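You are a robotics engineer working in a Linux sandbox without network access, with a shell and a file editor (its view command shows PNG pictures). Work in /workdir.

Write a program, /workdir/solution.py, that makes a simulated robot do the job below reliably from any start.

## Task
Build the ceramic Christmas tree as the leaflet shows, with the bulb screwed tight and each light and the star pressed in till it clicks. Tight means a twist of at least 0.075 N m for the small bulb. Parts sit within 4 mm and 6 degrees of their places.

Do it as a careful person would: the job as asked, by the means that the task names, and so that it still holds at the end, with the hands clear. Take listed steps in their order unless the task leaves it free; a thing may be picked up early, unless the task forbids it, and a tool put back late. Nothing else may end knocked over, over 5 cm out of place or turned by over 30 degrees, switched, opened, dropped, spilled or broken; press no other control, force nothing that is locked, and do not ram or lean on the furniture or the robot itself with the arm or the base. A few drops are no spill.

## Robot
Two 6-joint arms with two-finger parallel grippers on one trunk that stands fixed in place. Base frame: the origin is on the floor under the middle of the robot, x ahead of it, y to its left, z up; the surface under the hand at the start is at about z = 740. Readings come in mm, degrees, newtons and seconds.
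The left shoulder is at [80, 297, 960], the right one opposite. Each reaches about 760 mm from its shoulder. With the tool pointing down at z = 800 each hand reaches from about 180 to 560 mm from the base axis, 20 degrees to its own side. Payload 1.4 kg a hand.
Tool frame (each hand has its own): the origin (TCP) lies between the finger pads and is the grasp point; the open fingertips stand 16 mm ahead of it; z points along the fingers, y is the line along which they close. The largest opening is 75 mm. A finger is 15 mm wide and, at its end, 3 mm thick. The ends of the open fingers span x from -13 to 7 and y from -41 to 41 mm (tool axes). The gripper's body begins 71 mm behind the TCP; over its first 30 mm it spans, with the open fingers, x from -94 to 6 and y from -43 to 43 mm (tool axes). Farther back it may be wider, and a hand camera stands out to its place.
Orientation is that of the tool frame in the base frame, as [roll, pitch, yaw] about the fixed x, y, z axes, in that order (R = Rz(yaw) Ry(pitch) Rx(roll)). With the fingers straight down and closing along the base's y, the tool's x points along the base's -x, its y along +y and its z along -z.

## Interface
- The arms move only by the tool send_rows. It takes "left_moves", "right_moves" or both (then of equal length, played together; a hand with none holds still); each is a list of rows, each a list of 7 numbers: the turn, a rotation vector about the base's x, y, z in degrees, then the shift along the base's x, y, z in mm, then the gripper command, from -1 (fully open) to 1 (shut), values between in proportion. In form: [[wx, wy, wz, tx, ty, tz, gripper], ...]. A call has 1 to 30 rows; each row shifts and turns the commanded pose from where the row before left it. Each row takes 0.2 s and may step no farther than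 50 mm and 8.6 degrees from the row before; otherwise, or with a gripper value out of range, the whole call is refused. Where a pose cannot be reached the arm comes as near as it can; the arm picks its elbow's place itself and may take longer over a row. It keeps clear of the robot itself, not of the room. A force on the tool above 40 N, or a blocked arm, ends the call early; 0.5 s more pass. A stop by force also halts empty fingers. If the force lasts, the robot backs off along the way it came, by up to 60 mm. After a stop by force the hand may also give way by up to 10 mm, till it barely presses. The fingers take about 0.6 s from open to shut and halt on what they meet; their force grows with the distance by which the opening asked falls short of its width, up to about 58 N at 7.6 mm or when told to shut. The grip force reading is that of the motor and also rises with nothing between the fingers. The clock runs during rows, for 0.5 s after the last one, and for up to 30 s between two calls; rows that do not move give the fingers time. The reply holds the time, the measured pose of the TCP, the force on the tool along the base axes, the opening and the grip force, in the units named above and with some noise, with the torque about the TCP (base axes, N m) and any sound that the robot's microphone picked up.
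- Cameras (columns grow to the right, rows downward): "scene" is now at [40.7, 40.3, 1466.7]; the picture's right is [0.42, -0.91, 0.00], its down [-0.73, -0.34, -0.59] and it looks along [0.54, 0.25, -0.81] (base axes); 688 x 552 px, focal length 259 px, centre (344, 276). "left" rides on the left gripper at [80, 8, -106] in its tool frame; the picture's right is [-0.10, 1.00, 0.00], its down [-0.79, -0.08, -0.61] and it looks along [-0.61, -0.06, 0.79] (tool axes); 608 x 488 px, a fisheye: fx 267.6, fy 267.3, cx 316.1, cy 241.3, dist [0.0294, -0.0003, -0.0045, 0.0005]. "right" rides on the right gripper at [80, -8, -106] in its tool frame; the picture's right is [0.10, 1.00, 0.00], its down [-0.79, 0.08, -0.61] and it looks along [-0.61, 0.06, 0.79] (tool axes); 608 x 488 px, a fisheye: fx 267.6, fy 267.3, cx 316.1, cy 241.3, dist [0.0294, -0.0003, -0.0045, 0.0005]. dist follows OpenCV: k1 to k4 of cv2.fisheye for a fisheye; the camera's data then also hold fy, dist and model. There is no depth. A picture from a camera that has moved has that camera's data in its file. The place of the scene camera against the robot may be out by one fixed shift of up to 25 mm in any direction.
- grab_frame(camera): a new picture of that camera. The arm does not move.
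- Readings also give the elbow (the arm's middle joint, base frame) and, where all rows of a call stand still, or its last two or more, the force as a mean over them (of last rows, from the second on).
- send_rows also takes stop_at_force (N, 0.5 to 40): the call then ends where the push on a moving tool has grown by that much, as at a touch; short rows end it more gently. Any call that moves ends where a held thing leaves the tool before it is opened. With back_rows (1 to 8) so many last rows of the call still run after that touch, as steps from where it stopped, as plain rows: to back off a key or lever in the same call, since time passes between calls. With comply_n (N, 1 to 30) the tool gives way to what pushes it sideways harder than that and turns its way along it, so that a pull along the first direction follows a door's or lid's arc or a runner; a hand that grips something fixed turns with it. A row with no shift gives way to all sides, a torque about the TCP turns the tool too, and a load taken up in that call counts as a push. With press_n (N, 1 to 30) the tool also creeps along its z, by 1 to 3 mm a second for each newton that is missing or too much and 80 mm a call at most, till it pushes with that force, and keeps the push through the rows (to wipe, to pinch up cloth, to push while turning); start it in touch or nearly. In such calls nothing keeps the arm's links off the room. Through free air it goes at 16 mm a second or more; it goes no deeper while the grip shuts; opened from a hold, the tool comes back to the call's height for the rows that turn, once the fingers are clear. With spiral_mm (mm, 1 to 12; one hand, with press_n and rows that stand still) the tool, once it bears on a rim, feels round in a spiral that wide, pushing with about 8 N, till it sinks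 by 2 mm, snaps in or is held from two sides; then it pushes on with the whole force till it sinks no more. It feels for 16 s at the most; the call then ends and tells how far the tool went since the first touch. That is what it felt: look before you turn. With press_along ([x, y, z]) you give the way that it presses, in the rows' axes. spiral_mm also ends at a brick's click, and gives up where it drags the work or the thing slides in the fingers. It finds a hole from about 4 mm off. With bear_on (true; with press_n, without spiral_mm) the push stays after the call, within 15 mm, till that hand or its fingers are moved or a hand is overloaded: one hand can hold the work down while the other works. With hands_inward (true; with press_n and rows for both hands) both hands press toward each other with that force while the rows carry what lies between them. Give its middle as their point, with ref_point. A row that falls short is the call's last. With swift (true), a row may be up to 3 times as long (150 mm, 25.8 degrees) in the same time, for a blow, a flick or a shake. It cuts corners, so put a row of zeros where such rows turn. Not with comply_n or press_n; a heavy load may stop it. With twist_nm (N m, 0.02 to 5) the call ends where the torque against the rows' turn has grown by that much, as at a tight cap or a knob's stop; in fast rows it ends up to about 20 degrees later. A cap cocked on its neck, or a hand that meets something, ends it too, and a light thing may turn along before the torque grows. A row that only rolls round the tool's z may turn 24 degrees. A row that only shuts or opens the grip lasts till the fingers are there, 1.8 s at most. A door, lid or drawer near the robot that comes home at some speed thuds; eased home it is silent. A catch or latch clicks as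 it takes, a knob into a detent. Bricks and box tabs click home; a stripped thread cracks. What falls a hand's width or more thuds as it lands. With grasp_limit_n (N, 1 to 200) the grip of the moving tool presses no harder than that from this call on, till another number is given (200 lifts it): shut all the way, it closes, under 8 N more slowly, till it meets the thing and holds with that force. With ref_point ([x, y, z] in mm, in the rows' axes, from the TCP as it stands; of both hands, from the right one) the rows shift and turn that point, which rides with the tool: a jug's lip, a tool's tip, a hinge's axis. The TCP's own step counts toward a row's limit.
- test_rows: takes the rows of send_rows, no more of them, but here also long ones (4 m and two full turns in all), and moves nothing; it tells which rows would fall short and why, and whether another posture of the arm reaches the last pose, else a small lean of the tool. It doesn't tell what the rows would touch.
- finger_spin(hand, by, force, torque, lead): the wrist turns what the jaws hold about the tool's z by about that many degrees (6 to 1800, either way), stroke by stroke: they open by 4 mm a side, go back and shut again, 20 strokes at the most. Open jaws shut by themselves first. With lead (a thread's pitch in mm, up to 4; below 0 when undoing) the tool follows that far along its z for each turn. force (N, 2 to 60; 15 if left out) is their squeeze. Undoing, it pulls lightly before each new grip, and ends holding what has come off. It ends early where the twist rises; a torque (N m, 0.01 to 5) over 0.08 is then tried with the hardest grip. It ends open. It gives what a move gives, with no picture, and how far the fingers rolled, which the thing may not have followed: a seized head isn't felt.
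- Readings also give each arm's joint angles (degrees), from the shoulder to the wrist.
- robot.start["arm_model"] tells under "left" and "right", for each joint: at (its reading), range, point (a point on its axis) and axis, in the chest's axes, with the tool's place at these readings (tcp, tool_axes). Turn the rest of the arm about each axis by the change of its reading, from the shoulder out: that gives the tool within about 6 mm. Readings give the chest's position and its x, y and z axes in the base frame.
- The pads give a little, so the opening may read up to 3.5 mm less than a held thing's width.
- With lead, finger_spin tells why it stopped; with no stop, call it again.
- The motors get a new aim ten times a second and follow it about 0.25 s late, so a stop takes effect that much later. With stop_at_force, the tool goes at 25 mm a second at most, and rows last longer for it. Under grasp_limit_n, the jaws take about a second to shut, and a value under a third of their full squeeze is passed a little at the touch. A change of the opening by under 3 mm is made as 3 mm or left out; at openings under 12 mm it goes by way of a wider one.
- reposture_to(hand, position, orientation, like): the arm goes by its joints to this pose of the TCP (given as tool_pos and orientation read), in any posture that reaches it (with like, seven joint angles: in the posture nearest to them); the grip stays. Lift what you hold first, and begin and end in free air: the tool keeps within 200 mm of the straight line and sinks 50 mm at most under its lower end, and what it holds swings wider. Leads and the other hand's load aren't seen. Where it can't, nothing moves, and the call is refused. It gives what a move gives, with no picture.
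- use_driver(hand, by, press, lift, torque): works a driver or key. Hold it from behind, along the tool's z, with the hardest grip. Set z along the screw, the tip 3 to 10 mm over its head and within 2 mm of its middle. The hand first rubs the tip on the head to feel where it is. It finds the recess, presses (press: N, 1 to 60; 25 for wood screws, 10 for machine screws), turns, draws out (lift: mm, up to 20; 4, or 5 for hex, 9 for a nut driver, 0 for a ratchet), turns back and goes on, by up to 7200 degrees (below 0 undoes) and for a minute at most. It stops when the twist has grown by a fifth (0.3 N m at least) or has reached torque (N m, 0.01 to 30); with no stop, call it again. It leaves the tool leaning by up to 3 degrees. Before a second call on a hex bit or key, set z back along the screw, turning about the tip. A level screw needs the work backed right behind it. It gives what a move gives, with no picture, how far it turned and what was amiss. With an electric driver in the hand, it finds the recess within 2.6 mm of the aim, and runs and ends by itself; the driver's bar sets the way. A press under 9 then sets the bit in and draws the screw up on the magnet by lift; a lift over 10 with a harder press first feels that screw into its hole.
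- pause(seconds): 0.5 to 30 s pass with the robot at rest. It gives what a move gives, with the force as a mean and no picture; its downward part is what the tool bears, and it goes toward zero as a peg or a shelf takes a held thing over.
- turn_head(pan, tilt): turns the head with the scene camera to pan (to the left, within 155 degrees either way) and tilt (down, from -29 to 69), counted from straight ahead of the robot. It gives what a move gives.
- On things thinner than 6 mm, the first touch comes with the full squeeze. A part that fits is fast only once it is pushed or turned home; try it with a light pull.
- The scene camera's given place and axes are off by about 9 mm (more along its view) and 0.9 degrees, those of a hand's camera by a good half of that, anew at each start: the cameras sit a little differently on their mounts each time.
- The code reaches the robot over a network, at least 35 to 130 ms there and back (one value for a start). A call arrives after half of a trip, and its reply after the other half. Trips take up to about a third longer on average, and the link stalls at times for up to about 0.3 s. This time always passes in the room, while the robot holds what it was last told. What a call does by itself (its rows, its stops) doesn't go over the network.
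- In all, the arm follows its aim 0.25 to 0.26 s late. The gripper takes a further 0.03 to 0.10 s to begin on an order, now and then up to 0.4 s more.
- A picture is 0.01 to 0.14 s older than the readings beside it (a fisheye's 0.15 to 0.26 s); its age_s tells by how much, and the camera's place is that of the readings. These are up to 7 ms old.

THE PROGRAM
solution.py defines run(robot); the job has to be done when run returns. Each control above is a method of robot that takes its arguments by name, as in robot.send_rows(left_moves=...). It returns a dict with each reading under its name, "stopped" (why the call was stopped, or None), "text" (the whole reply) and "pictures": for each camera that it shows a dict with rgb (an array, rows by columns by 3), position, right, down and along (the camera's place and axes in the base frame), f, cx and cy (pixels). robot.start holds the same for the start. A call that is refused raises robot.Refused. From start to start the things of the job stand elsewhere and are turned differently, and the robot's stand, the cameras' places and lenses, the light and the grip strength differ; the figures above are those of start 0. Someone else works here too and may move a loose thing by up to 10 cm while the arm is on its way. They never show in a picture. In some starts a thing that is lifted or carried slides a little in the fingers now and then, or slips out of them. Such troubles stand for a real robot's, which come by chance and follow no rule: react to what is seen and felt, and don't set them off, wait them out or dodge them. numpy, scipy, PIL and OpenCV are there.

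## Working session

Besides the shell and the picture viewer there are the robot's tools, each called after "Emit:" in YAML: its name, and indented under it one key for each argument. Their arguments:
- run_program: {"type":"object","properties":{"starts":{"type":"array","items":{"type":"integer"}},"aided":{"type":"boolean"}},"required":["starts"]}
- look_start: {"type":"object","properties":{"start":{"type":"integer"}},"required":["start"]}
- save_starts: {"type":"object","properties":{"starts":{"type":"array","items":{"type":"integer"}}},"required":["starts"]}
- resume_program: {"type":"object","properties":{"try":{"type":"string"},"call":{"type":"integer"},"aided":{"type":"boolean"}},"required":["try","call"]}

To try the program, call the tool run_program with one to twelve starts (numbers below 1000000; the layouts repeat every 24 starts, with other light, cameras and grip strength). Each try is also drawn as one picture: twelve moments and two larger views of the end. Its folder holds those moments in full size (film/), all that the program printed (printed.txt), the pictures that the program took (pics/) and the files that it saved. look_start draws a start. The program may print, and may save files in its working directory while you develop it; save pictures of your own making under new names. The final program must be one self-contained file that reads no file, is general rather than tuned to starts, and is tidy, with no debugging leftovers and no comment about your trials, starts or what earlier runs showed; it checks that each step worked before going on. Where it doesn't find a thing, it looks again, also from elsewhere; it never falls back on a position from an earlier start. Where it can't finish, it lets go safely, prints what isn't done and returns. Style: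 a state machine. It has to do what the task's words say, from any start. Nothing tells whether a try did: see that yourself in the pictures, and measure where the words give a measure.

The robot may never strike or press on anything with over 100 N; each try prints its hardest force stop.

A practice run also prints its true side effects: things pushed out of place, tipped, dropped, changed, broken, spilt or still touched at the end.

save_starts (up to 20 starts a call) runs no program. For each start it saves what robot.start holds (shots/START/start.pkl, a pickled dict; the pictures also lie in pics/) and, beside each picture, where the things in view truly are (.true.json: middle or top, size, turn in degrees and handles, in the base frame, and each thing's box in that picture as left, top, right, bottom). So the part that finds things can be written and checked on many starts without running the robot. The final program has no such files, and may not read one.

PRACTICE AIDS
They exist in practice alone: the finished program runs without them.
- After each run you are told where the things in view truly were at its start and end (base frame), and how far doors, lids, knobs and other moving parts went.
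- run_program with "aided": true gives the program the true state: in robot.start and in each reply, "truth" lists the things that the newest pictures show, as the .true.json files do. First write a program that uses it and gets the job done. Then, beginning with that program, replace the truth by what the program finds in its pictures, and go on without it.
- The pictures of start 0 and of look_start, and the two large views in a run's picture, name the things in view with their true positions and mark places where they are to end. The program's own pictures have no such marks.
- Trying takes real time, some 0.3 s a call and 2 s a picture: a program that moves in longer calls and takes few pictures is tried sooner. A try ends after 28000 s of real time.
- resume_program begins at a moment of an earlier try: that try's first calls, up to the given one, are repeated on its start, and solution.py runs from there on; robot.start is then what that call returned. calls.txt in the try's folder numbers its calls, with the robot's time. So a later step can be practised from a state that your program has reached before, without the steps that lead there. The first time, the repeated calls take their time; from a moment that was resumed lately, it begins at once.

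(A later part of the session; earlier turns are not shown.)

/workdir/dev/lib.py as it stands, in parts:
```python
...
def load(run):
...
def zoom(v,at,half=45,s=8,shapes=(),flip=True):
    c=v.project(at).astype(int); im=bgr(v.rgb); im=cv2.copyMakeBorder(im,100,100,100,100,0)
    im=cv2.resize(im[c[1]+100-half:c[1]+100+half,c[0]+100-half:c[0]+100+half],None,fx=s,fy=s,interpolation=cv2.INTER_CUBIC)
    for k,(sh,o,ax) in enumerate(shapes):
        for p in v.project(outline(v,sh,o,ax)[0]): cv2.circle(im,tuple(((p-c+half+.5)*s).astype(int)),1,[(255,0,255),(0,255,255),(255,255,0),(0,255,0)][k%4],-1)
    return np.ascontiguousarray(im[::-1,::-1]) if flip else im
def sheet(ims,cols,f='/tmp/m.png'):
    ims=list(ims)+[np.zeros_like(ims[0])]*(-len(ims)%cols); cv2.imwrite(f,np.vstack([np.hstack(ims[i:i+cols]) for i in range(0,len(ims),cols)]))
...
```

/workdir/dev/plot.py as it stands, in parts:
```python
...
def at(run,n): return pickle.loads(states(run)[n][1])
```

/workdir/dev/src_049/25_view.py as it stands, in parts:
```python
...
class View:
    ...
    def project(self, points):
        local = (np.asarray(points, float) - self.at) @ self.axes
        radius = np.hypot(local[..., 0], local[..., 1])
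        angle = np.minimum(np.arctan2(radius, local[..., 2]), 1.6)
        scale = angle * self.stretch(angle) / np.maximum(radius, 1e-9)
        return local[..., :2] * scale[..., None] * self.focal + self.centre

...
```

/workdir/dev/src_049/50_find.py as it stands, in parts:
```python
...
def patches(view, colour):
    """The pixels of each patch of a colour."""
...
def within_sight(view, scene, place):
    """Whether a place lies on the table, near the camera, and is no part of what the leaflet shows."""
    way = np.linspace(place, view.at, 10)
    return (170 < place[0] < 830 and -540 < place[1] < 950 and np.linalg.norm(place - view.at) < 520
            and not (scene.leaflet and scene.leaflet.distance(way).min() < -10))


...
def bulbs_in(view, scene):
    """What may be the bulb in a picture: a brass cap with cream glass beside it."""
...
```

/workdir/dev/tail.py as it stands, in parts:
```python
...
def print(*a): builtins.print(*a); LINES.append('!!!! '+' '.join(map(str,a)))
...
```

```bash
cd /workdir; sed -n 1,105p runs/049_start225/log.txt | cut -c1-200; cat dev/src/50_find.py
```

```text
   0 == calibrate t 0.0 real 0
   1   jaws l 75 -> 75.0 (0 N) F [ 0.1  0.1 -0.1]
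   3   jaws r 75 -> 75.0 (0 N) F [0.2 0.1 0. ]
  70 == choose t 142.8 real 297
  70 == plan t 142.8 real 297
  70 == clear t 142.8 real 305
  70  take blue light [348.8 152.3 745.9] left 6 25 28.7
  72   again blue light True [348.2 152.8 745.9] d [-0.6  0.4  0. ] yaw -173.1 0.6 []
  73   jaws l 28.7 -> 28.4 (0 N) F [0.8 0.2 1. ]
  74   descend l at [346.  152.5 757.2] err [-0.8  0.1  0.3] F [-0.2 -0.1  1. ]
  75   jaws l 0 -> 10.4 (60 N) F [ 0.2 -0.4  1.7]
  76   lift l gap 10.4 F [-0.1  0.6 -1.5]
  78   descend l at [ 396.8 -151.7  776.6] err [1.5 0.  0.9] F [0.  0.4 1.1]
  79   jaws l 28.7 -> 28.4 (0 N) F [-0.4 -1.1  4.8]
  80  take blue light [630.3   1.5 745.9] right 71 50 27.7
  84   again blue light True [630.    0.9 745.9] d [-0.3 -0.6  0. ] yaw 101.0 0.1 []
  85   jaws r 27.7 -> 28.1 (0 N) F [-3.5 -0.8  1. ]
  86   descend r at [627.2  -7.1 755. ] err [-0.5 -0.2 -1.1] F [-0.8 -0.4  6.1]
  88   jaws r 0 -> 10.9 (26 N) F [-0.1 -1.   1. ]
  89   lift r gap 10.9 F [ 0.5  0.6 -0.5]
  91   descend r at [ 393.2 -236.1  774.4] err [-1.7 -1.3  0.6] F [-1.8  1.8  4.4]
  92   jaws r 27.7 -> 27.9 (0 N) F [0.6 1.4 0.5]
  93 == shift t 227.7 real 403
  93  take base [489.5 101.2 785. ] left -25 20 75
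  94   jaws l 75 -> 75.0 (0 N) F [1.5 1.3 0.4]
  96   again base True [487.9 101.3 785. ] d [-1.6  0.1  0. ] yaw 0.0 0.0 []
  97   descend l at [484.8 102.7 794.4] err [-0.1 -0.5  1. ] F [-0.5  0.7  1.7]
  98   jaws l 0 -> 53.4 (60 N) F [0.1 0.2 3. ]
  99   lift l gap 53.4 F [-0.3  0.1 -9.9]
 101   descend l at [450.8 114.7 813.1] err [ 3.1 -0.7  1.8] F [-1.   0.2 -7.6]
 102   descend l at [450.8 114.7 795.1] err [ 1.8 -0.   1.4] F [-0.5  0.8 -8.2]
 103   drive l [0. 0. 0.] 1 at [456.  113.1 786.6] F [ 0.9 -2.  -0.6] []
 104   drive l [0. 0. 0.] 3 at [456.  113.6 785.8] F [-2.  -1.2  1.9] []
 105   drive l [0. 0. 0.] 0 at [456.3 113.  786.2] F [-1.6 -0.1 -2.1] []
 105   stand [453.5 113.2 740. ] high 0.5
 106   jaws l 75 -> 75.0 (0 N) F [-0.5  0.5 -0.1]
 107 == clear t 250.8 real 431
 107 == choose t 250.8 real 433
 107 == set_bulb t 250.8 real 433
 107 == tighten t 250.8 real 433
 109   jaws l 50 -> 50.0 (0 N) F [-2.5  0.9  0.7]
 110   again base True [455.8 112.9 785. ] d [ 2.3 -0.3  0. ] yaw -0.7 0.0 []
 111   descend l at [455.8 112.9 814. ] err [-0.1  0.2 -1.7] F [-0.3  0.7  0.6]
 112   jaws l 0 -> 0.0 (12 N) F [-2.2  0.9  0.1]
 112   screw FAILED 
!!!! tighten: the bulb does not stand in its socket
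 112 == recover t 260.4 real 443
 113   jaws r 75 -> 74.3 (0 N) F [ 1.1  0.1 -0.3]
 115   jaws l 30 -> 29.9 (0 N) F [ 0.  -1.3  1.2]
 118   reset r [-0.2  0.  -0.3  0.6 -0.7 -0.6]
 120   reset l [-0.2 -0.2  0.1 -0.3  0.2 -0. ]
 120 == survey t 275.9 real 457
 142 == choose t 313.1 real 516
 142 == set_bulb t 313.1 real 516
 142 == tighten t 313.1 real 516
 144   jaws l 50 -> 50.0 (0 N) F [0.7 0.  0. ]
 145   again base True [455.5 112.5 785. ] d [-1.9  0.8  0. ] yaw -0.7 0.0 []
 146   descend l at [455.5 112.5 814. ] err [ 0.3  0.  -0. ] F [-0.2  0.   0.6]
 147   jaws l 0 -> 0.0 (12 N) F [-1.7  1.9  0.4]
 147   screw FAILED 
!!!! tighten: the bulb does not stand in its socket
 147 == recover t 328.7 real 529
 148   jaws r 75 -> 74.3 (0 N) F [ 0.8 -0.6  0.1]
 150   jaws l 30 -> 29.9 (0 N) F [0.1 0.4 0.1]
 153   reset r [ 0.1  0.  -0.2 -0.2  0.   0.3]
 155   reset l [ 0.1 -0.3  0.2 -0.2  0.2  0.2]
 155 == survey t 341.1 real 538
 177 == choose t 377.3 real 589
 177 == set_bulb t 377.3 real 589
 177  take bulb [ 656.7 -311.6  751. ] right 348 35 39.0
 179   again bulb True [ 655.6 -310.7  751. ] d [-1.1  0.9  0. ] yaw 168.3 0.1 []
 180   jaws r 39 -> 39.3 (0 N) F [-1.2  0.5 -0.3]
 181   descend r at [ 651.4 -309.9  756.7] err [-1.3 -0.4  0.3] F [-0.8  0.   3.4]
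 182   jaws r 0 -> 20.7 (25 N) F [-4.  -0.1  1.6]
 183   lift r gap 20.7 F [ 0.2  0.  -1.6]
 186   descend r at [ 446.  -119.3  776.1] err [-0.3 -1.6 -0.1] F [-0.6 -0.3  2.3]
 187   jaws r 39 -> 38.6 (0 N) F [ 3.2 -0.1  6.3]
 189   jaws l 75 -> 75.0 (0 N) F [-0.8 -1.3 -1.4]
 191  take bulb [ 444.1 -115.5  769.4] right -64 -35 39.0
 192   jaws r 50 -> 49.6 (0 N) F [ 0.4  0.2 -1.1]
 195   again bulb True [ 444.  -116.8  769.4] d [ 5.2 -0.3  0. ] yaw -65.3 -1.2 []
 196   jaws r 39 -> 38.8 (0 N) F [ 0.1  0.9 -0.9]
 197   descend r at [ 447.8 -125.2  775.9] err [-1.7  0.3  0.9] F [-1.4  0.   2.9]
 198   jaws r 0 -> 20.6 (28 N) F [-0.5 -0.7  2.8]
 199   lift r gap 20.6 F [-0.1 -0.1 -1.7]
 200   jaws l 75 -> 75.0 (0 N) F [-0.5  0.1  0.9]
 202   again base True [453.  115.1 785. ] d [-3.3  2.5  0. ] yaw -0.7 0.0 []
 205   offset miss [  2.8  -6.1 -14.8] mouth [457.1 110.  786.6]  d [ 4.1 -5.2 -0.4] 1.00 | d [0. 0. 0.] 1.00 | g [ 0.2 -0.7 -1.9] 0.98 | g [ 0.1 -0.2  0.7] 0.66
 206   descend r at [450.4 105.9 825.6] err [-2.1 -1.6 -0.2] F [0.3 0.1 0.2]
 208   offset miss [ 2.9  2.2 -3.9] mouth [456.  111.4 786.8]  d [-1.1  1.4  0.2] 0.90 | d [-0.  -0.   0.1] 0.96 | g [ 0.1 -0.1  0.4] 0.96 | g [ 0.1  1.  -2.4] 0.79
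 209   descend r at [450.7 108.8 825.7] err [-0.7 -1.  -1.3] F [0.  0.1 1.2]
 211   offset miss [-1.4  1.2 -2.9] mouth [455.4 112.1 786.6]  d [-0.7  0.7 -0.2] 0.90 | d [ 0.   0.  -0.1] 0.93 | g [-0.1  0.  -0.1] 0.96 | g [ 0.3  0.7 -1.2] 0.91
 212   descend r at [449.1 108.5 826.3] err [ 0.5 -2.  -0.4] F [0.7 0.  0.9]
 214   offset miss [-0.1  1.3 -5.2] mouth [455.7 111.5 786. ]  d [ 0.4 -0.6 -0.6] 1.00 | d [0.1 0.  0.1] 1.00 | g [0.  0.  0.1] 0.98 | g [-0.5  0.3 -1.6] 0.82
 215   descend r at [448.1 108.7 825.6] err [-0.2 -1.1 -0.6] F [ 0.2 -0.1  0.7]
 217   offset miss [ 0.4 -0.7 -4.1] mouth [455.8 111.5 786.1]  d [ 0.1 -0.   0.1] 0.92 | d [-0.2 -0.1 -0.1] 0.93 | g [-0.  -0.  -0.1] 0.98 | g [ 0.4 -0.4  1.6] 0.79
 218   drive r [  0.5  -0.5 -10.1] 3 at [453.6 110.2 780.7] F [-4.5 -4.   9.4] []
 219   depth 3.2 ['d [-0.4  0.5  0.3] 0.91']
 220   drive r [  0.5  -0.5 -10.1] 0 at [454.6 110.6 782.5] F [-7.2 -6.2  6.2] []
 221   jaws r 40 -> 40.5 (0 N) F [-1.8 -0.6  1.5]
 222 == choose t 458.6 real 707
 222 == tighten t 458.6 real 707
 226   jaws l 50 -> 50.0 (0 N) F [-2.8  0.7 -0.1]
 227   again base True [455.7 113.  785. ] d [ 2.7 -2.2  0. ] yaw -0.7 0.0 []
 228   descend l at [455.7 113.  814. ] err [0.  1.2 0.3] F [-1.9  1.5  0. ]


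# ---------------------------------------------------------------- finding things

LEAST_TINT = {"red": 0.19, "yellow": 0.2, "blue": 0.24, "gold": 0.25, "green": 0.1}


def coloured(rgb, colour):
    """Which pixels are of a colour."""
    red, green, blue = np.moveaxis(rgb, -1, 0)
    top = rgb.max(-1) + 15
    if colour == "cream":
        return (top > 110) & (red - blue < 0.2 * top) & ((red - blue > 0.045 * top) | (top > 255))
    if colour == "gold":
        return (tint(rgb, "gold") > 0.15 * top) & (tint(rgb, "yellow") > 0.07 * top) & (red > green)
    return (tint(rgb, colour) > LEAST_TINT[colour] * top) & ((red > green) | (colour != "yellow"))


def patches(view, colour):
    """The pixels of each patch of a colour."""
    mask = coloured(cv2.GaussianBlur(view.rgb, (0, 0), 0.8), colour).astype(np.uint8)
    mask = cv2.morphologyEx(mask, cv2.MORPH_CLOSE, np.ones((3, 3), np.uint8))
    count, labels, stats, _ = cv2.connectedComponentsWithStats(mask)
    return [np.argwhere(labels == k)[:, ::-1].astype(float) for k in range(1, count)
            if 12 < stats[k, cv2.CC_STAT_AREA] < 6000]


def within_sight(view, scene, place):
    """Whether a place lies on the table, near the camera, and is no part of what the leaflet shows."""
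    way = np.linspace(place, view.at, 10)
    return (170 < place[0] < 830 and -540 < place[1] < 950 and np.linalg.norm(place - view.at) < 520
            and not (scene.leaflet and scene.leaflet.distance(way).min() < -10))


def refine(view, piece, reach, swing):
    """The piece moved along what it rests on, by up to reach, and turned by up to swing, onto its edges."""
    points, normals = outline(view, piece.shape, piece.foot, piece.axes)
    moves = [[reach, 0, 0], [0, reach, 0]] + [np.cross(np.radians(swing) * UP, points - piece.middle)] * (swing > 0)
    shares, score, part = fit_edges(view, piece.colour, points, normals, np.broadcast_arrays(points, *moves)[1:])
    spin = turn(UP * swing * shares[-1])
    middle = piece.middle + np.r_[reach * shares[:2], 0]
    fitted = copy.copy(piece)
    fitted.foot, fitted.axes = middle + spin @ (piece.foot - piece.middle), spin @ piece.axes
    fitted.view, fitted.score, fitted.part = view, score, part
    fitted.quality = part ** 4 / np.linalg.norm(middle - view.at)
    return fitted


def best_fit(view, guesses, reach, swing):
    """The best of the guesses, each laid onto the edges, or None if none has edges nearly all round."""
    fits = [refine(view, guess, reach, swing * (guess.lying or guess.kind == "star")) for guess in guesses]
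    best = max(fits, key=lambda fit: fit.score)
    return refine(view, best, 1.5, 5 * (best.lying or best.kind == "star")) if best.part > 0.6 else None


def covered(view, piece):
    """How many pixels the piece would cover."""
    return cv2.contourArea(cv2.convexHull(view.project(piece.foot + piece.shape[-1] @ piece.axes.T).astype(np.float32)))


def loose_patches(view, scene, colour, others=()):
    """The patches of a colour near by, but for those of the tree and of other things: pixels, level and places."""
    known = [tier.socket(k) + 10 * UP for tier in scene.tiers for k in tier.filled]
    known = view.project(np.array(known + [piece.middle for piece in [*scene.fitted, *others]]).reshape(-1, 3))
    for pixels in patches(view, colour):
        level = level_at(scene.board, view.on_level(pixels.mean(0), BOARD_TOP + 6))
        points = view.on_level(pixels, level + 6)
        if within_sight(view, scene, points.mean(0)) and not np.any(cdist(known, pixels) < 5):
            yield pixels, level, points


def spread(points):
    """How far places scatter across and along their length, and the heading of that length."""
    squares, ways = np.linalg.eigh(np.cov(points[:, :2].T))
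    return np.sqrt(np.abs(squares)), bearing(ways[:, 1])


def halves(points):
    """The places of a patch, cut in two so that each part is most like a light."""
    sides = [(points - points.mean(0)) @ heading(yaw) > 0 for yaw in range(0, 180, 15)]
    return min(([points[side], points[~side]] for side in sides),
               key=lambda parts: sum(np.abs(spread(part)[0] - (3.5, 9.5)) @ (2, 1) for part in parts))


def laid_on(points, colour, level):
    """A light laid along the places of a patch, either way round."""
    yaw = spread(points)[1]
    return [Piece.laid(colour, points.mean(0) - 2 * heading(way), way, level) for way in (yaw, yaw + 180)]


def lights_in(view, scene, colours=COLOURS):
    """The loose lights in a picture: standing in the board, or lying singly or two together."""
    holes, found = on_board(scene.board, BOARD_HOLES), []
    for colour in colours:
        for pixels, level, points in loose_patches(view, scene, colour, scene.loose("star")):
            guesses, waist = laid_on(points, colour, level), view.on_level(pixels.mean(0), BOARD_TOP + 11)
            guesses += [Piece.stood(colour, hole) for hole in holes if apart(hole, waist) < 9]
            size = len(pixels) / covered(view, guesses[0])
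            lights = [best_fit(view, guesses, 4, 20)] if 0.45 < size < 2.4 else []
            if 1.5 < size < 3.2 and not any(light and not light.lying and light.part > 0.9 for light in lights):
                pair = [best_fit(view, laid_on(part, colour, level), 5, 25) for part in halves(points)]
                lights = pair if all(pair) and apart(pair[0].middle, pair[1].middle) > 9 else lights
            found += lights
    return [light for light in found if light is not None and light.part > 0.7]


def glassy(view, bulb):
    """Whether what lies inside a fitted outline has the colour of the bulb's glass."""
    inside = bulb.middle + 0.5 * (outline(view, bulb.shape, bulb.foot, bulb.axes)[0] - bulb.middle)
    return coloured(view.sample(inside[None]), "cream").mean() > 0.6


def bulbs_in(view, scene):
    """What may be the bulb in a picture: a brass cap with cream glass beside it."""
    found = []
    for pixels in patches(view, "gold"):
        level = level_at(scene.board, view.on_level(pixels.mean(0), BOARD_TOP + 12))
        points = view.on_level(pixels, level + 12)
        cap = points.mean(0)
        if not (within_sight(view, scene, cap) and 2 < np.ptp(points, axis=0).max() < 24):
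            continue
        yaws = np.arange(0, 360, 10)
        lanes = [[cap + s * heading(yaw) + side * heading(yaw + 90) for s in range(14, 38, 4)
                  for side in (-19, -4, 0, 4, 19)] for yaw in yaws]
        cream = coloured(view.sample(np.array(lanes)).reshape(len(yaws), -1, 5, 3).mean(1), "cream")
        score = cream[:, 1:4].sum(1) - cream[:, [0, 4]].sum(1)
        if score.max() >= 2:
            yaw = bearing(sum(heading(yaw) for yaw in yaws[score == score.max()]))
            found.append(best_fit(view, [Piece.laid("bulb", cap + 20 * heading(yaw), yaw, level)], 6, 20))
    return [bulb for bulb in found if bulb is not None and bulb.part > 0.75 and glassy(view, bulb)]


def stars_in(view, scene):
    """What may be the star in a picture: standing in the board or, once the yellow lights are gone, lying."""
    hole, found = on_board(scene.board, STAR_HOLE), []
    if np.linalg.norm(hole - view.at) < 450:
        found.append(best_fit(view, [Piece.stood("star", hole, yaw) for yaw in range(0, 180, 30)], 4, 20))
    for pixels, level, points in loose_patches(view, scene, "yellow") if scene.tiers[-1].stacked else []:
        if 25 < np.ptp(points, axis=0).max() < 80:
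            guesses = [Piece.laid("star", view.on_level(pixels.mean(0), level + height) + 4 * heading(yaw), yaw, level,
                                  on_edge) for on_edge, height in ((False, 5), (True, 16)) for yaw in range(0, 360, 24)]
            found += [star for star in [best_fit(view, guesses, 4, 15)] if star and star.part > 0.8]
    return [star for star in found if star is not None]


def gather(sightings):
    """Sightings of the same piece as one group, the best of each first."""
    groups = []
    for piece in sorted(sightings, key=lambda piece: -piece.quality):
        near = [group for group in groups
                if apart(piece.middle, group[0].middle) < (24 if piece.kind == group[0].kind else 10)
                and not any(other.view is piece.view and apart(other.middle, piece.middle) > 9 for other in group)]
        if near:
            group = min(near, key=lambda group: apart(piece.middle, group[0].middle))
            group += [piece] * (piece.kind == group[0].kind)
        else:
            groups.append([piece])
    return groups


def solid(views, colour, level):
    """Map of how deep each place on a level lies inside things of a colour, by all pictures, and those places."""
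    votes, step = 0, 4
    for view in views:
        rgb, points = view.plan(np.array([500.0, 300.0, level]), 660, step)
        mask = cv2.morphologyEx(coloured(cv2.blur(rgb, (2, 2)), colour).astype(np.uint8), cv2.MORPH_CLOSE,
                                cv2.getStructuringElement(cv2.MORPH_ELLIPSE, (7, 7))) > 0
        near = np.linalg.norm(points - view.at, axis=2) < 650
        votes = votes + near * np.where(mask, 1.0, -1.5 * (rgb.min(2) > 95))
    x, y = points[..., 0], points[..., 1]
    inside = (votes > 0) & (x > 230) & (x < 900) & (y > -350) & (y < 900)
    return step * cv2.distanceTransform(inside.astype(np.uint8), cv2.DIST_L2, 5), points


def discs(views, colour, level, leaflet=None):
    """Middles and radii of the round things of a colour that cross a level, largest first."""
    depth, points = solid(views, colour, level)
    if leaflet is not None:
        depth[leaflet._replace(half=np.add(leaflet.half, (10, 100)), lean=0).distance(points) < 0] = 0
    found = []
    while depth.max() > 20:
        radius = depth.max()
        peak = points[np.unravel_index(depth.argmax(), depth.shape)]
        distance = np.linalg.norm(points - peak, axis=2)
        found.append((points[(distance < 15) & (depth > radius - 4)].mean(0), radius))
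        depth[distance < 1.3 * radius + 25] = 0
    return found


def find_leaflet(views):
    """The box that the leaflet stands in, from the straight front edge of the largest stretch of paper. Or None."""
    depth, points = solid(views, "cream", TABLE)
    _, labels, stats, _ = cv2.connectedComponentsWithStats((depth > 12).astype(np.uint8))
    for label in 1 + np.argsort(-stats[1:, cv2.CC_STAT_AREA]):
        columns = np.nonzero((labels == label).any(0))[0]
        front = points[(labels == label).argmax(0)[columns], columns]
        lines = [(yaw, np.abs((front - point) @ heading(yaw)) < 5) for yaw in range(-24, 25) for point in front[::8]]
        yaw, near = max(lines, key=lambda line: line[1].sum())
        along = front[near] @ heading(yaw + 90)
        if near.sum() > 45 and front[near, 0].mean() > 480:
            middle = (front[near] @ heading(yaw)).mean() + 134, (along.min() + along.max()) / 2, 1030
            return Box(turn([0, 0, yaw]) @ middle, yaw, (150, np.ptp(along) / 2 + 20), 0.35)
    return None


def open_sockets(view, middle, reach):
    """Middles of the empty white sockets whose mouths lie about level with middle."""
    step = 0.6
    rgb, points = view.plan(middle, reach, step)
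    white = rgb.min(2)
    ring = np.array([cv2.filter2D(white, -1, disc(6.2, step, 4.2, k)) for k in range(6)])
    hole = cv2.filter2D(white, -1, disc(2.6, step))
    rough = (ring.min(0) - hole) / (ring.max(0) + 20)
    fine = (cv2.filter2D(white, -1, disc(6.0, step, 3.4)) - hole) / (ring.max(0) + 20)
    likely = (rough > 0.1) & (ring.min(0) > 90) & (ring.min(0) > 0.7 * ring.max(0))
    likely = cv2.dilate(likely.astype(np.uint8), np.ones((3, 3), np.uint8))
    return peaks(np.where(likely > 0, fine, 0).astype(np.float32), points, 0.12, 9)


def fit_tier(view, tier, reach):
    """Place a tier by its sockets and the lights in them, within reach of where it was. Returns how many were seen."""
    level = tier.foot[2] + tier.mouth
    marks = list(open_sockets(view, tier.foot + tier.mouth * UP, tier.ring + reach + 10))
    if tier.filled:
        for pixels in patches(view, tier.colour):
            guess = Piece.stood(tier.colour, view.on_level(pixels.mean(0), level + 12) - 11 * UP)
            if abs(apart(guess.foot, tier.foot) - tier.ring) < reach + 5 and len(pixels) > 0.6 * covered(view, guess):
                light = refine(view, guess, 4, 0)
                marks += [np.r_[light.foot[:2], level]] * int(light.part > 0.7)
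    marks, period, best = np.array(marks).reshape(-1, 3), 360 / tier.count, None
    for (a, b), half in itertools.product(itertools.permutations(marks, 2), np.radians([period / 2, period])):
        if abs(apart(a, b) / (2 * tier.ring * np.sin(half)) - 1) < 0.1:
            middle = (a + b) / 2 + cross(UP, b - a) / 2 / np.tan(half)
            yaw = tier.yaw + wrap(bearing(a - middle) - tier.yaw, period)
            radius = apart(a, middle)
            distance = cdist(marks, [middle + radius * heading(yaw + period * k) for k in range(tier.count)])
            near = distance.min(1) < 5
            merit = near.sum() - apart(middle, tier.foot) / 100 - abs(radius - tier.ring) / 10
            if apart(middle, tier.foot) < reach and (not best or merit > best[0]):
                best = merit, middle, yaw, view.project(marks[near]), distance.argmin(1)[near]
    if best is None:
        return 0
    _, middle, yaw, pixels, numbers = best

    def residual(x):
        mouths = tier.mouths()[numbers] @ turn([0, 0, x[3]]).T + x[:3]
        return np.r_[(view.project(mouths) - pixels).ravel() / 0.5, (x[2] - tier.level) / 2.5]

    x, _ = least_squares(residual, [*middle[:2], tier.foot[2], yaw], np.full(4, 0.05))
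    tier.foot, tier.axes = x[:3], turn([0, 0, x[3]])
    return len(numbers)


def fit_base(view, base, reach):
    """Place the base by the inner rim of its collar. Returns whether that was seen."""
    top = base.foot + base.height * UP
    points, normals = outline(view, WELL, top)
    shares, _, part = fit_edges(view, "dark", points, normals, [[reach, 0, 0], [0, reach, 0]])
    if part > 0.6:
        base.foot = base.foot + np.r_[reach * shares, 0]
    return part > 0.6


def pieces_in(view, scene, kind):
    if kind in COLOURS:
        return lights_in(view, scene, [kind])
    return bulbs_in(view, scene) if kind == "bulb" else stars_in(view, scene)


def find_again(view, scene, thing):
    """Place a thing anew by a close picture, also where it has been moved meanwhile. Returns whether it was seen."""
    if thing is scene.base:
        return fit_base(view, thing, 10) and fit_base(view, thing, 2)
    if isinstance(thing, Tier):
        return (fit_tier(view, thing, 20) or fit_tier(view, thing, 115)) and fit_tier(view, thing, 6) > 0
    if not thing.lying:
        foot, part = sight(view, thing.colour, thing.shape, thing.foot, 14, thing.axes)
        if part > 0.7:
            thing.foot = foot
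            return True
    others = [piece for piece in scene.loose(thing.kind) if piece is not thing]
    seen = [piece for piece in pieces_in(view, scene, thing.kind) if apart(piece.middle, thing.middle) < 130
            and all(apart(piece.middle, other.middle) > min(20, apart(piece.middle, thing.middle)) for other in others)]
    if all(apart(piece.middle, thing.middle) > 12 for piece in seen):
        seen += [piece for piece in [best_fit(view, [thing], 8, 15)] if piece and piece.part > 0.8]
    if seen:
        thing.lie_as(min(seen, key=lambda piece: apart(piece.middle, thing.middle)))
    return bool(seen)


def find_neighbours(view, scene, piece):
    """Place anew the lights that lie close to a piece, and note those that were not known."""
    done = [piece]
    for light in lights_in(view, scene):
        if light.part > 0.9 and (10 if piece.kind in COLOURS else 25) < apart(light.middle, piece.middle) < 60:
            known = [other for other in scene.loose(light.kind)
                     if other not in done and apart(other.middle, light.middle) < 40]
            done.append(min(known, key=lambda other: apart(other.middle, light.middle), default=light))
            done[-1].lie_as(light)
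            scene.pieces += [light] * (not known)


def find_board(views, board):
    """The board as the picture with most of its holes shows it, near where it was."""
    middle = on_board(board, BOARD_MIDDLE)
    near = sorted(views, key=lambda view: np.linalg.norm(view.at - middle))[:4]
    matches = [match for match in [match_board(dark_holes(view, middle, 240)) for view in near] if match]
    return max(matches, key=lambda match: len(match[0]))[2] if matches else board


def follow_board(view, scene):
    """Note by a close picture where the board has crept under the fingers, and the pieces on it with it."""
    was, middle = scene.board, on_board(scene.board, BOARD_MIDDLE)
    board = find_board([view], was) if np.linalg.norm(middle - view.at) < 330 else was
    if apart(on_board(board, BOARD_MIDDLE), middle) < 12:
        scene.board, spin = board, turn([0, 0, board[2] - was[2]])
        for piece in [piece for piece in scene.pieces if piece.middle[2] > BOARD_TOP]:
            piece.foot, piece.axes = on_board(board, BOARD_MIDDLE) + spin @ (piece.foot - middle), spin @ piece.axes


def nearest(views, thing):
    return sorted(views, key=lambda view: np.linalg.norm(view.at - thing.foot))[:4]


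def find_base(views, base, leaflet):
    """Place the base, unless it is hidden."""
    before = base.foot
    for middle, radius in sorted(discs(views, "cream", 758, leaflet), key=lambda disc: abs(disc[1] - 68)):
        base.foot = np.r_[middle[:2], TABLE]
        if 45 < radius < 85 and middle[1] < 650 and any(fit_base(view, base, 16) for view in nearest(views, base)):
            return
    base.foot = before


def find_tiers(views, scene):
    """Place the tiers that are still to be stacked: on the table, or on the tree if the next one has fallen there."""
    green, tree = discs(views, "green", 762, scene.leaflet), scene.base.foot
    for tier in [tier for tier in scene.tiers if not tier.stacked]:
        size = 0.78 * tier.ring
        places = [np.r_[middle[:2], TABLE] for middle, radius in sorted(green, key=lambda disc: abs(disc[1] - size))
                  if abs(radius - size) < 14 and (tree is None or apart(middle, tree) > 110)]
        if tree is not None and tier is scene.next_tier:
            places.append(np.r_[tree[:2], tier.seat])
        for place in places:
            tier.foot, tier.level = place, place[2]
            if any(fit_tier(view, tier, 30) > 1 for view in nearest(views, tier)):
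                break
        else:
            tier.foot = None


def find_pieces(views, scene):
    """List the loose pieces."""
    scene.pieces = []
    for kind in {"star", "bulb"} - {piece.kind for piece in scene.fitted}:
        groups = gather([piece for view in views for piece in pieces_in(view, scene, kind)])
        scene.pieces += [max(groups, key=len)[0]] if groups else []
    for group in gather([light for view in views for light in lights_in(view, scene)]):
        light = next((light for light in group if not light.lying and light.part > 0.9), group[0])
        free = all(apart(light.middle, tier.foot) > 0.8 * tier.ring for tier in scene.rounds()) and all(
            min(apart(light.foot, star.foot), apart(light.middle, star.foot)) > 20 for star in scene.loose("star"))
        if free and (len(group) > 1 or light.part > 0.85):
            scene.pieces.append(light)


def take_stock(scene, views):
    """Fill the scene with what a set of pictures shows. The tree itself is looked at from close by, as work goes on."""
    scene.board, scene.leaflet = find_board(views, scene.board), scene.leaflet or find_leaflet(views)
    if scene.top is scene.base:
        find_base(views, scene.base, scene.leaflet)
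    find_tiers(views, scene)
    find_pieces(views, scene)
    if scene.extent is None:
        corners = on_board(scene.board, BOARD_MIDDLE + [(*(BOARD_HALF * [i, j]), 0) for i in (-1, 1) for j in (-1, 1)])
        seen = np.vstack([corners, *[thing.foot for thing in scene.rounds() + scene.pieces]])
        scene.extent, scene.board_was = (seen[:, :2].min(0), seen[:, :2].max(0)), scene.board
```

```bash
cd /workdir/dev; cat > t.py <<'E'
from plot import *
b,V,S=load('049_start225')
sc=at('049_start225',70).scene
B=np.array([655.6,-310.7,751.])
ims=[]
for i,e in enumerate(V.entries):
    if e['n']>180 or e['arm']!='right': continue
    v=V[i]; d=np.linalg.norm(v.at-B); px=v.project(B)
    if d<560 and 20<px[0]<590 and 20<px[1]<470:
        f=bulbs_in(v,sc)
        gp=[p for p in patches(v,'gold') if np.linalg.norm(p.mean(0)-px)<40]
        print(e['n'],round(d),px,[(x.middle,round(x.part,2)) for x in f],[len(p) for p in gp],within_sight(v,sc,B))
        z=zoom(v,B,30,5); cv2.putText(z,str(e['n']),(5,15),0,.5,(0,0,255)); ims.append(z)
sheet(ims,5)
E
python3 t.py
```

```text
29 498 [ 77.86 123.37] [] [] True
31 297 [48.02 88.78] [] [] True
34 392 [374.18 294.83] [] [] True
36 299 [ 44.81 123.33] [(array([ 653.75, -310.5 ,  751.  ]), np.float64(1.0))] [21] True
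38 401 [123.27  95.06] [] [] True
40 364 [117.77  26.9 ] [] [] True
42 430 [170.98 165.65] [] [] True
44 405 [132.34 105.37] [] [] True
46 509 [293.02 189.7 ] [] [] True
48 517 [328.57 181.36] [] [] True
51 523 [238.62 268.95] [] [] False
53 540 [ 39.8  131.88] [] [] False
55 383 [56.09 75.22] [] [] True
57 346 [256.07 140.76] [] [] True
123 551 [161.56 251.45] [] [] False
129 379 [200.27 149.  ] [] [] True
158 490 [312.22 262.11] [] [] True
160 501 [ 93.46 176.13] [] [] True
162 345 [107.22  79.71] [] [] True
164 318 [317.28 123.52] [(array([ 656.75, -311.57,  751.  ]), np.float64(1.0))] [14] True
180 154 [323.52 154.95] [(array([ 655.61, -310.72,  751.  ]), np.float64(1.0))] [39] True
```

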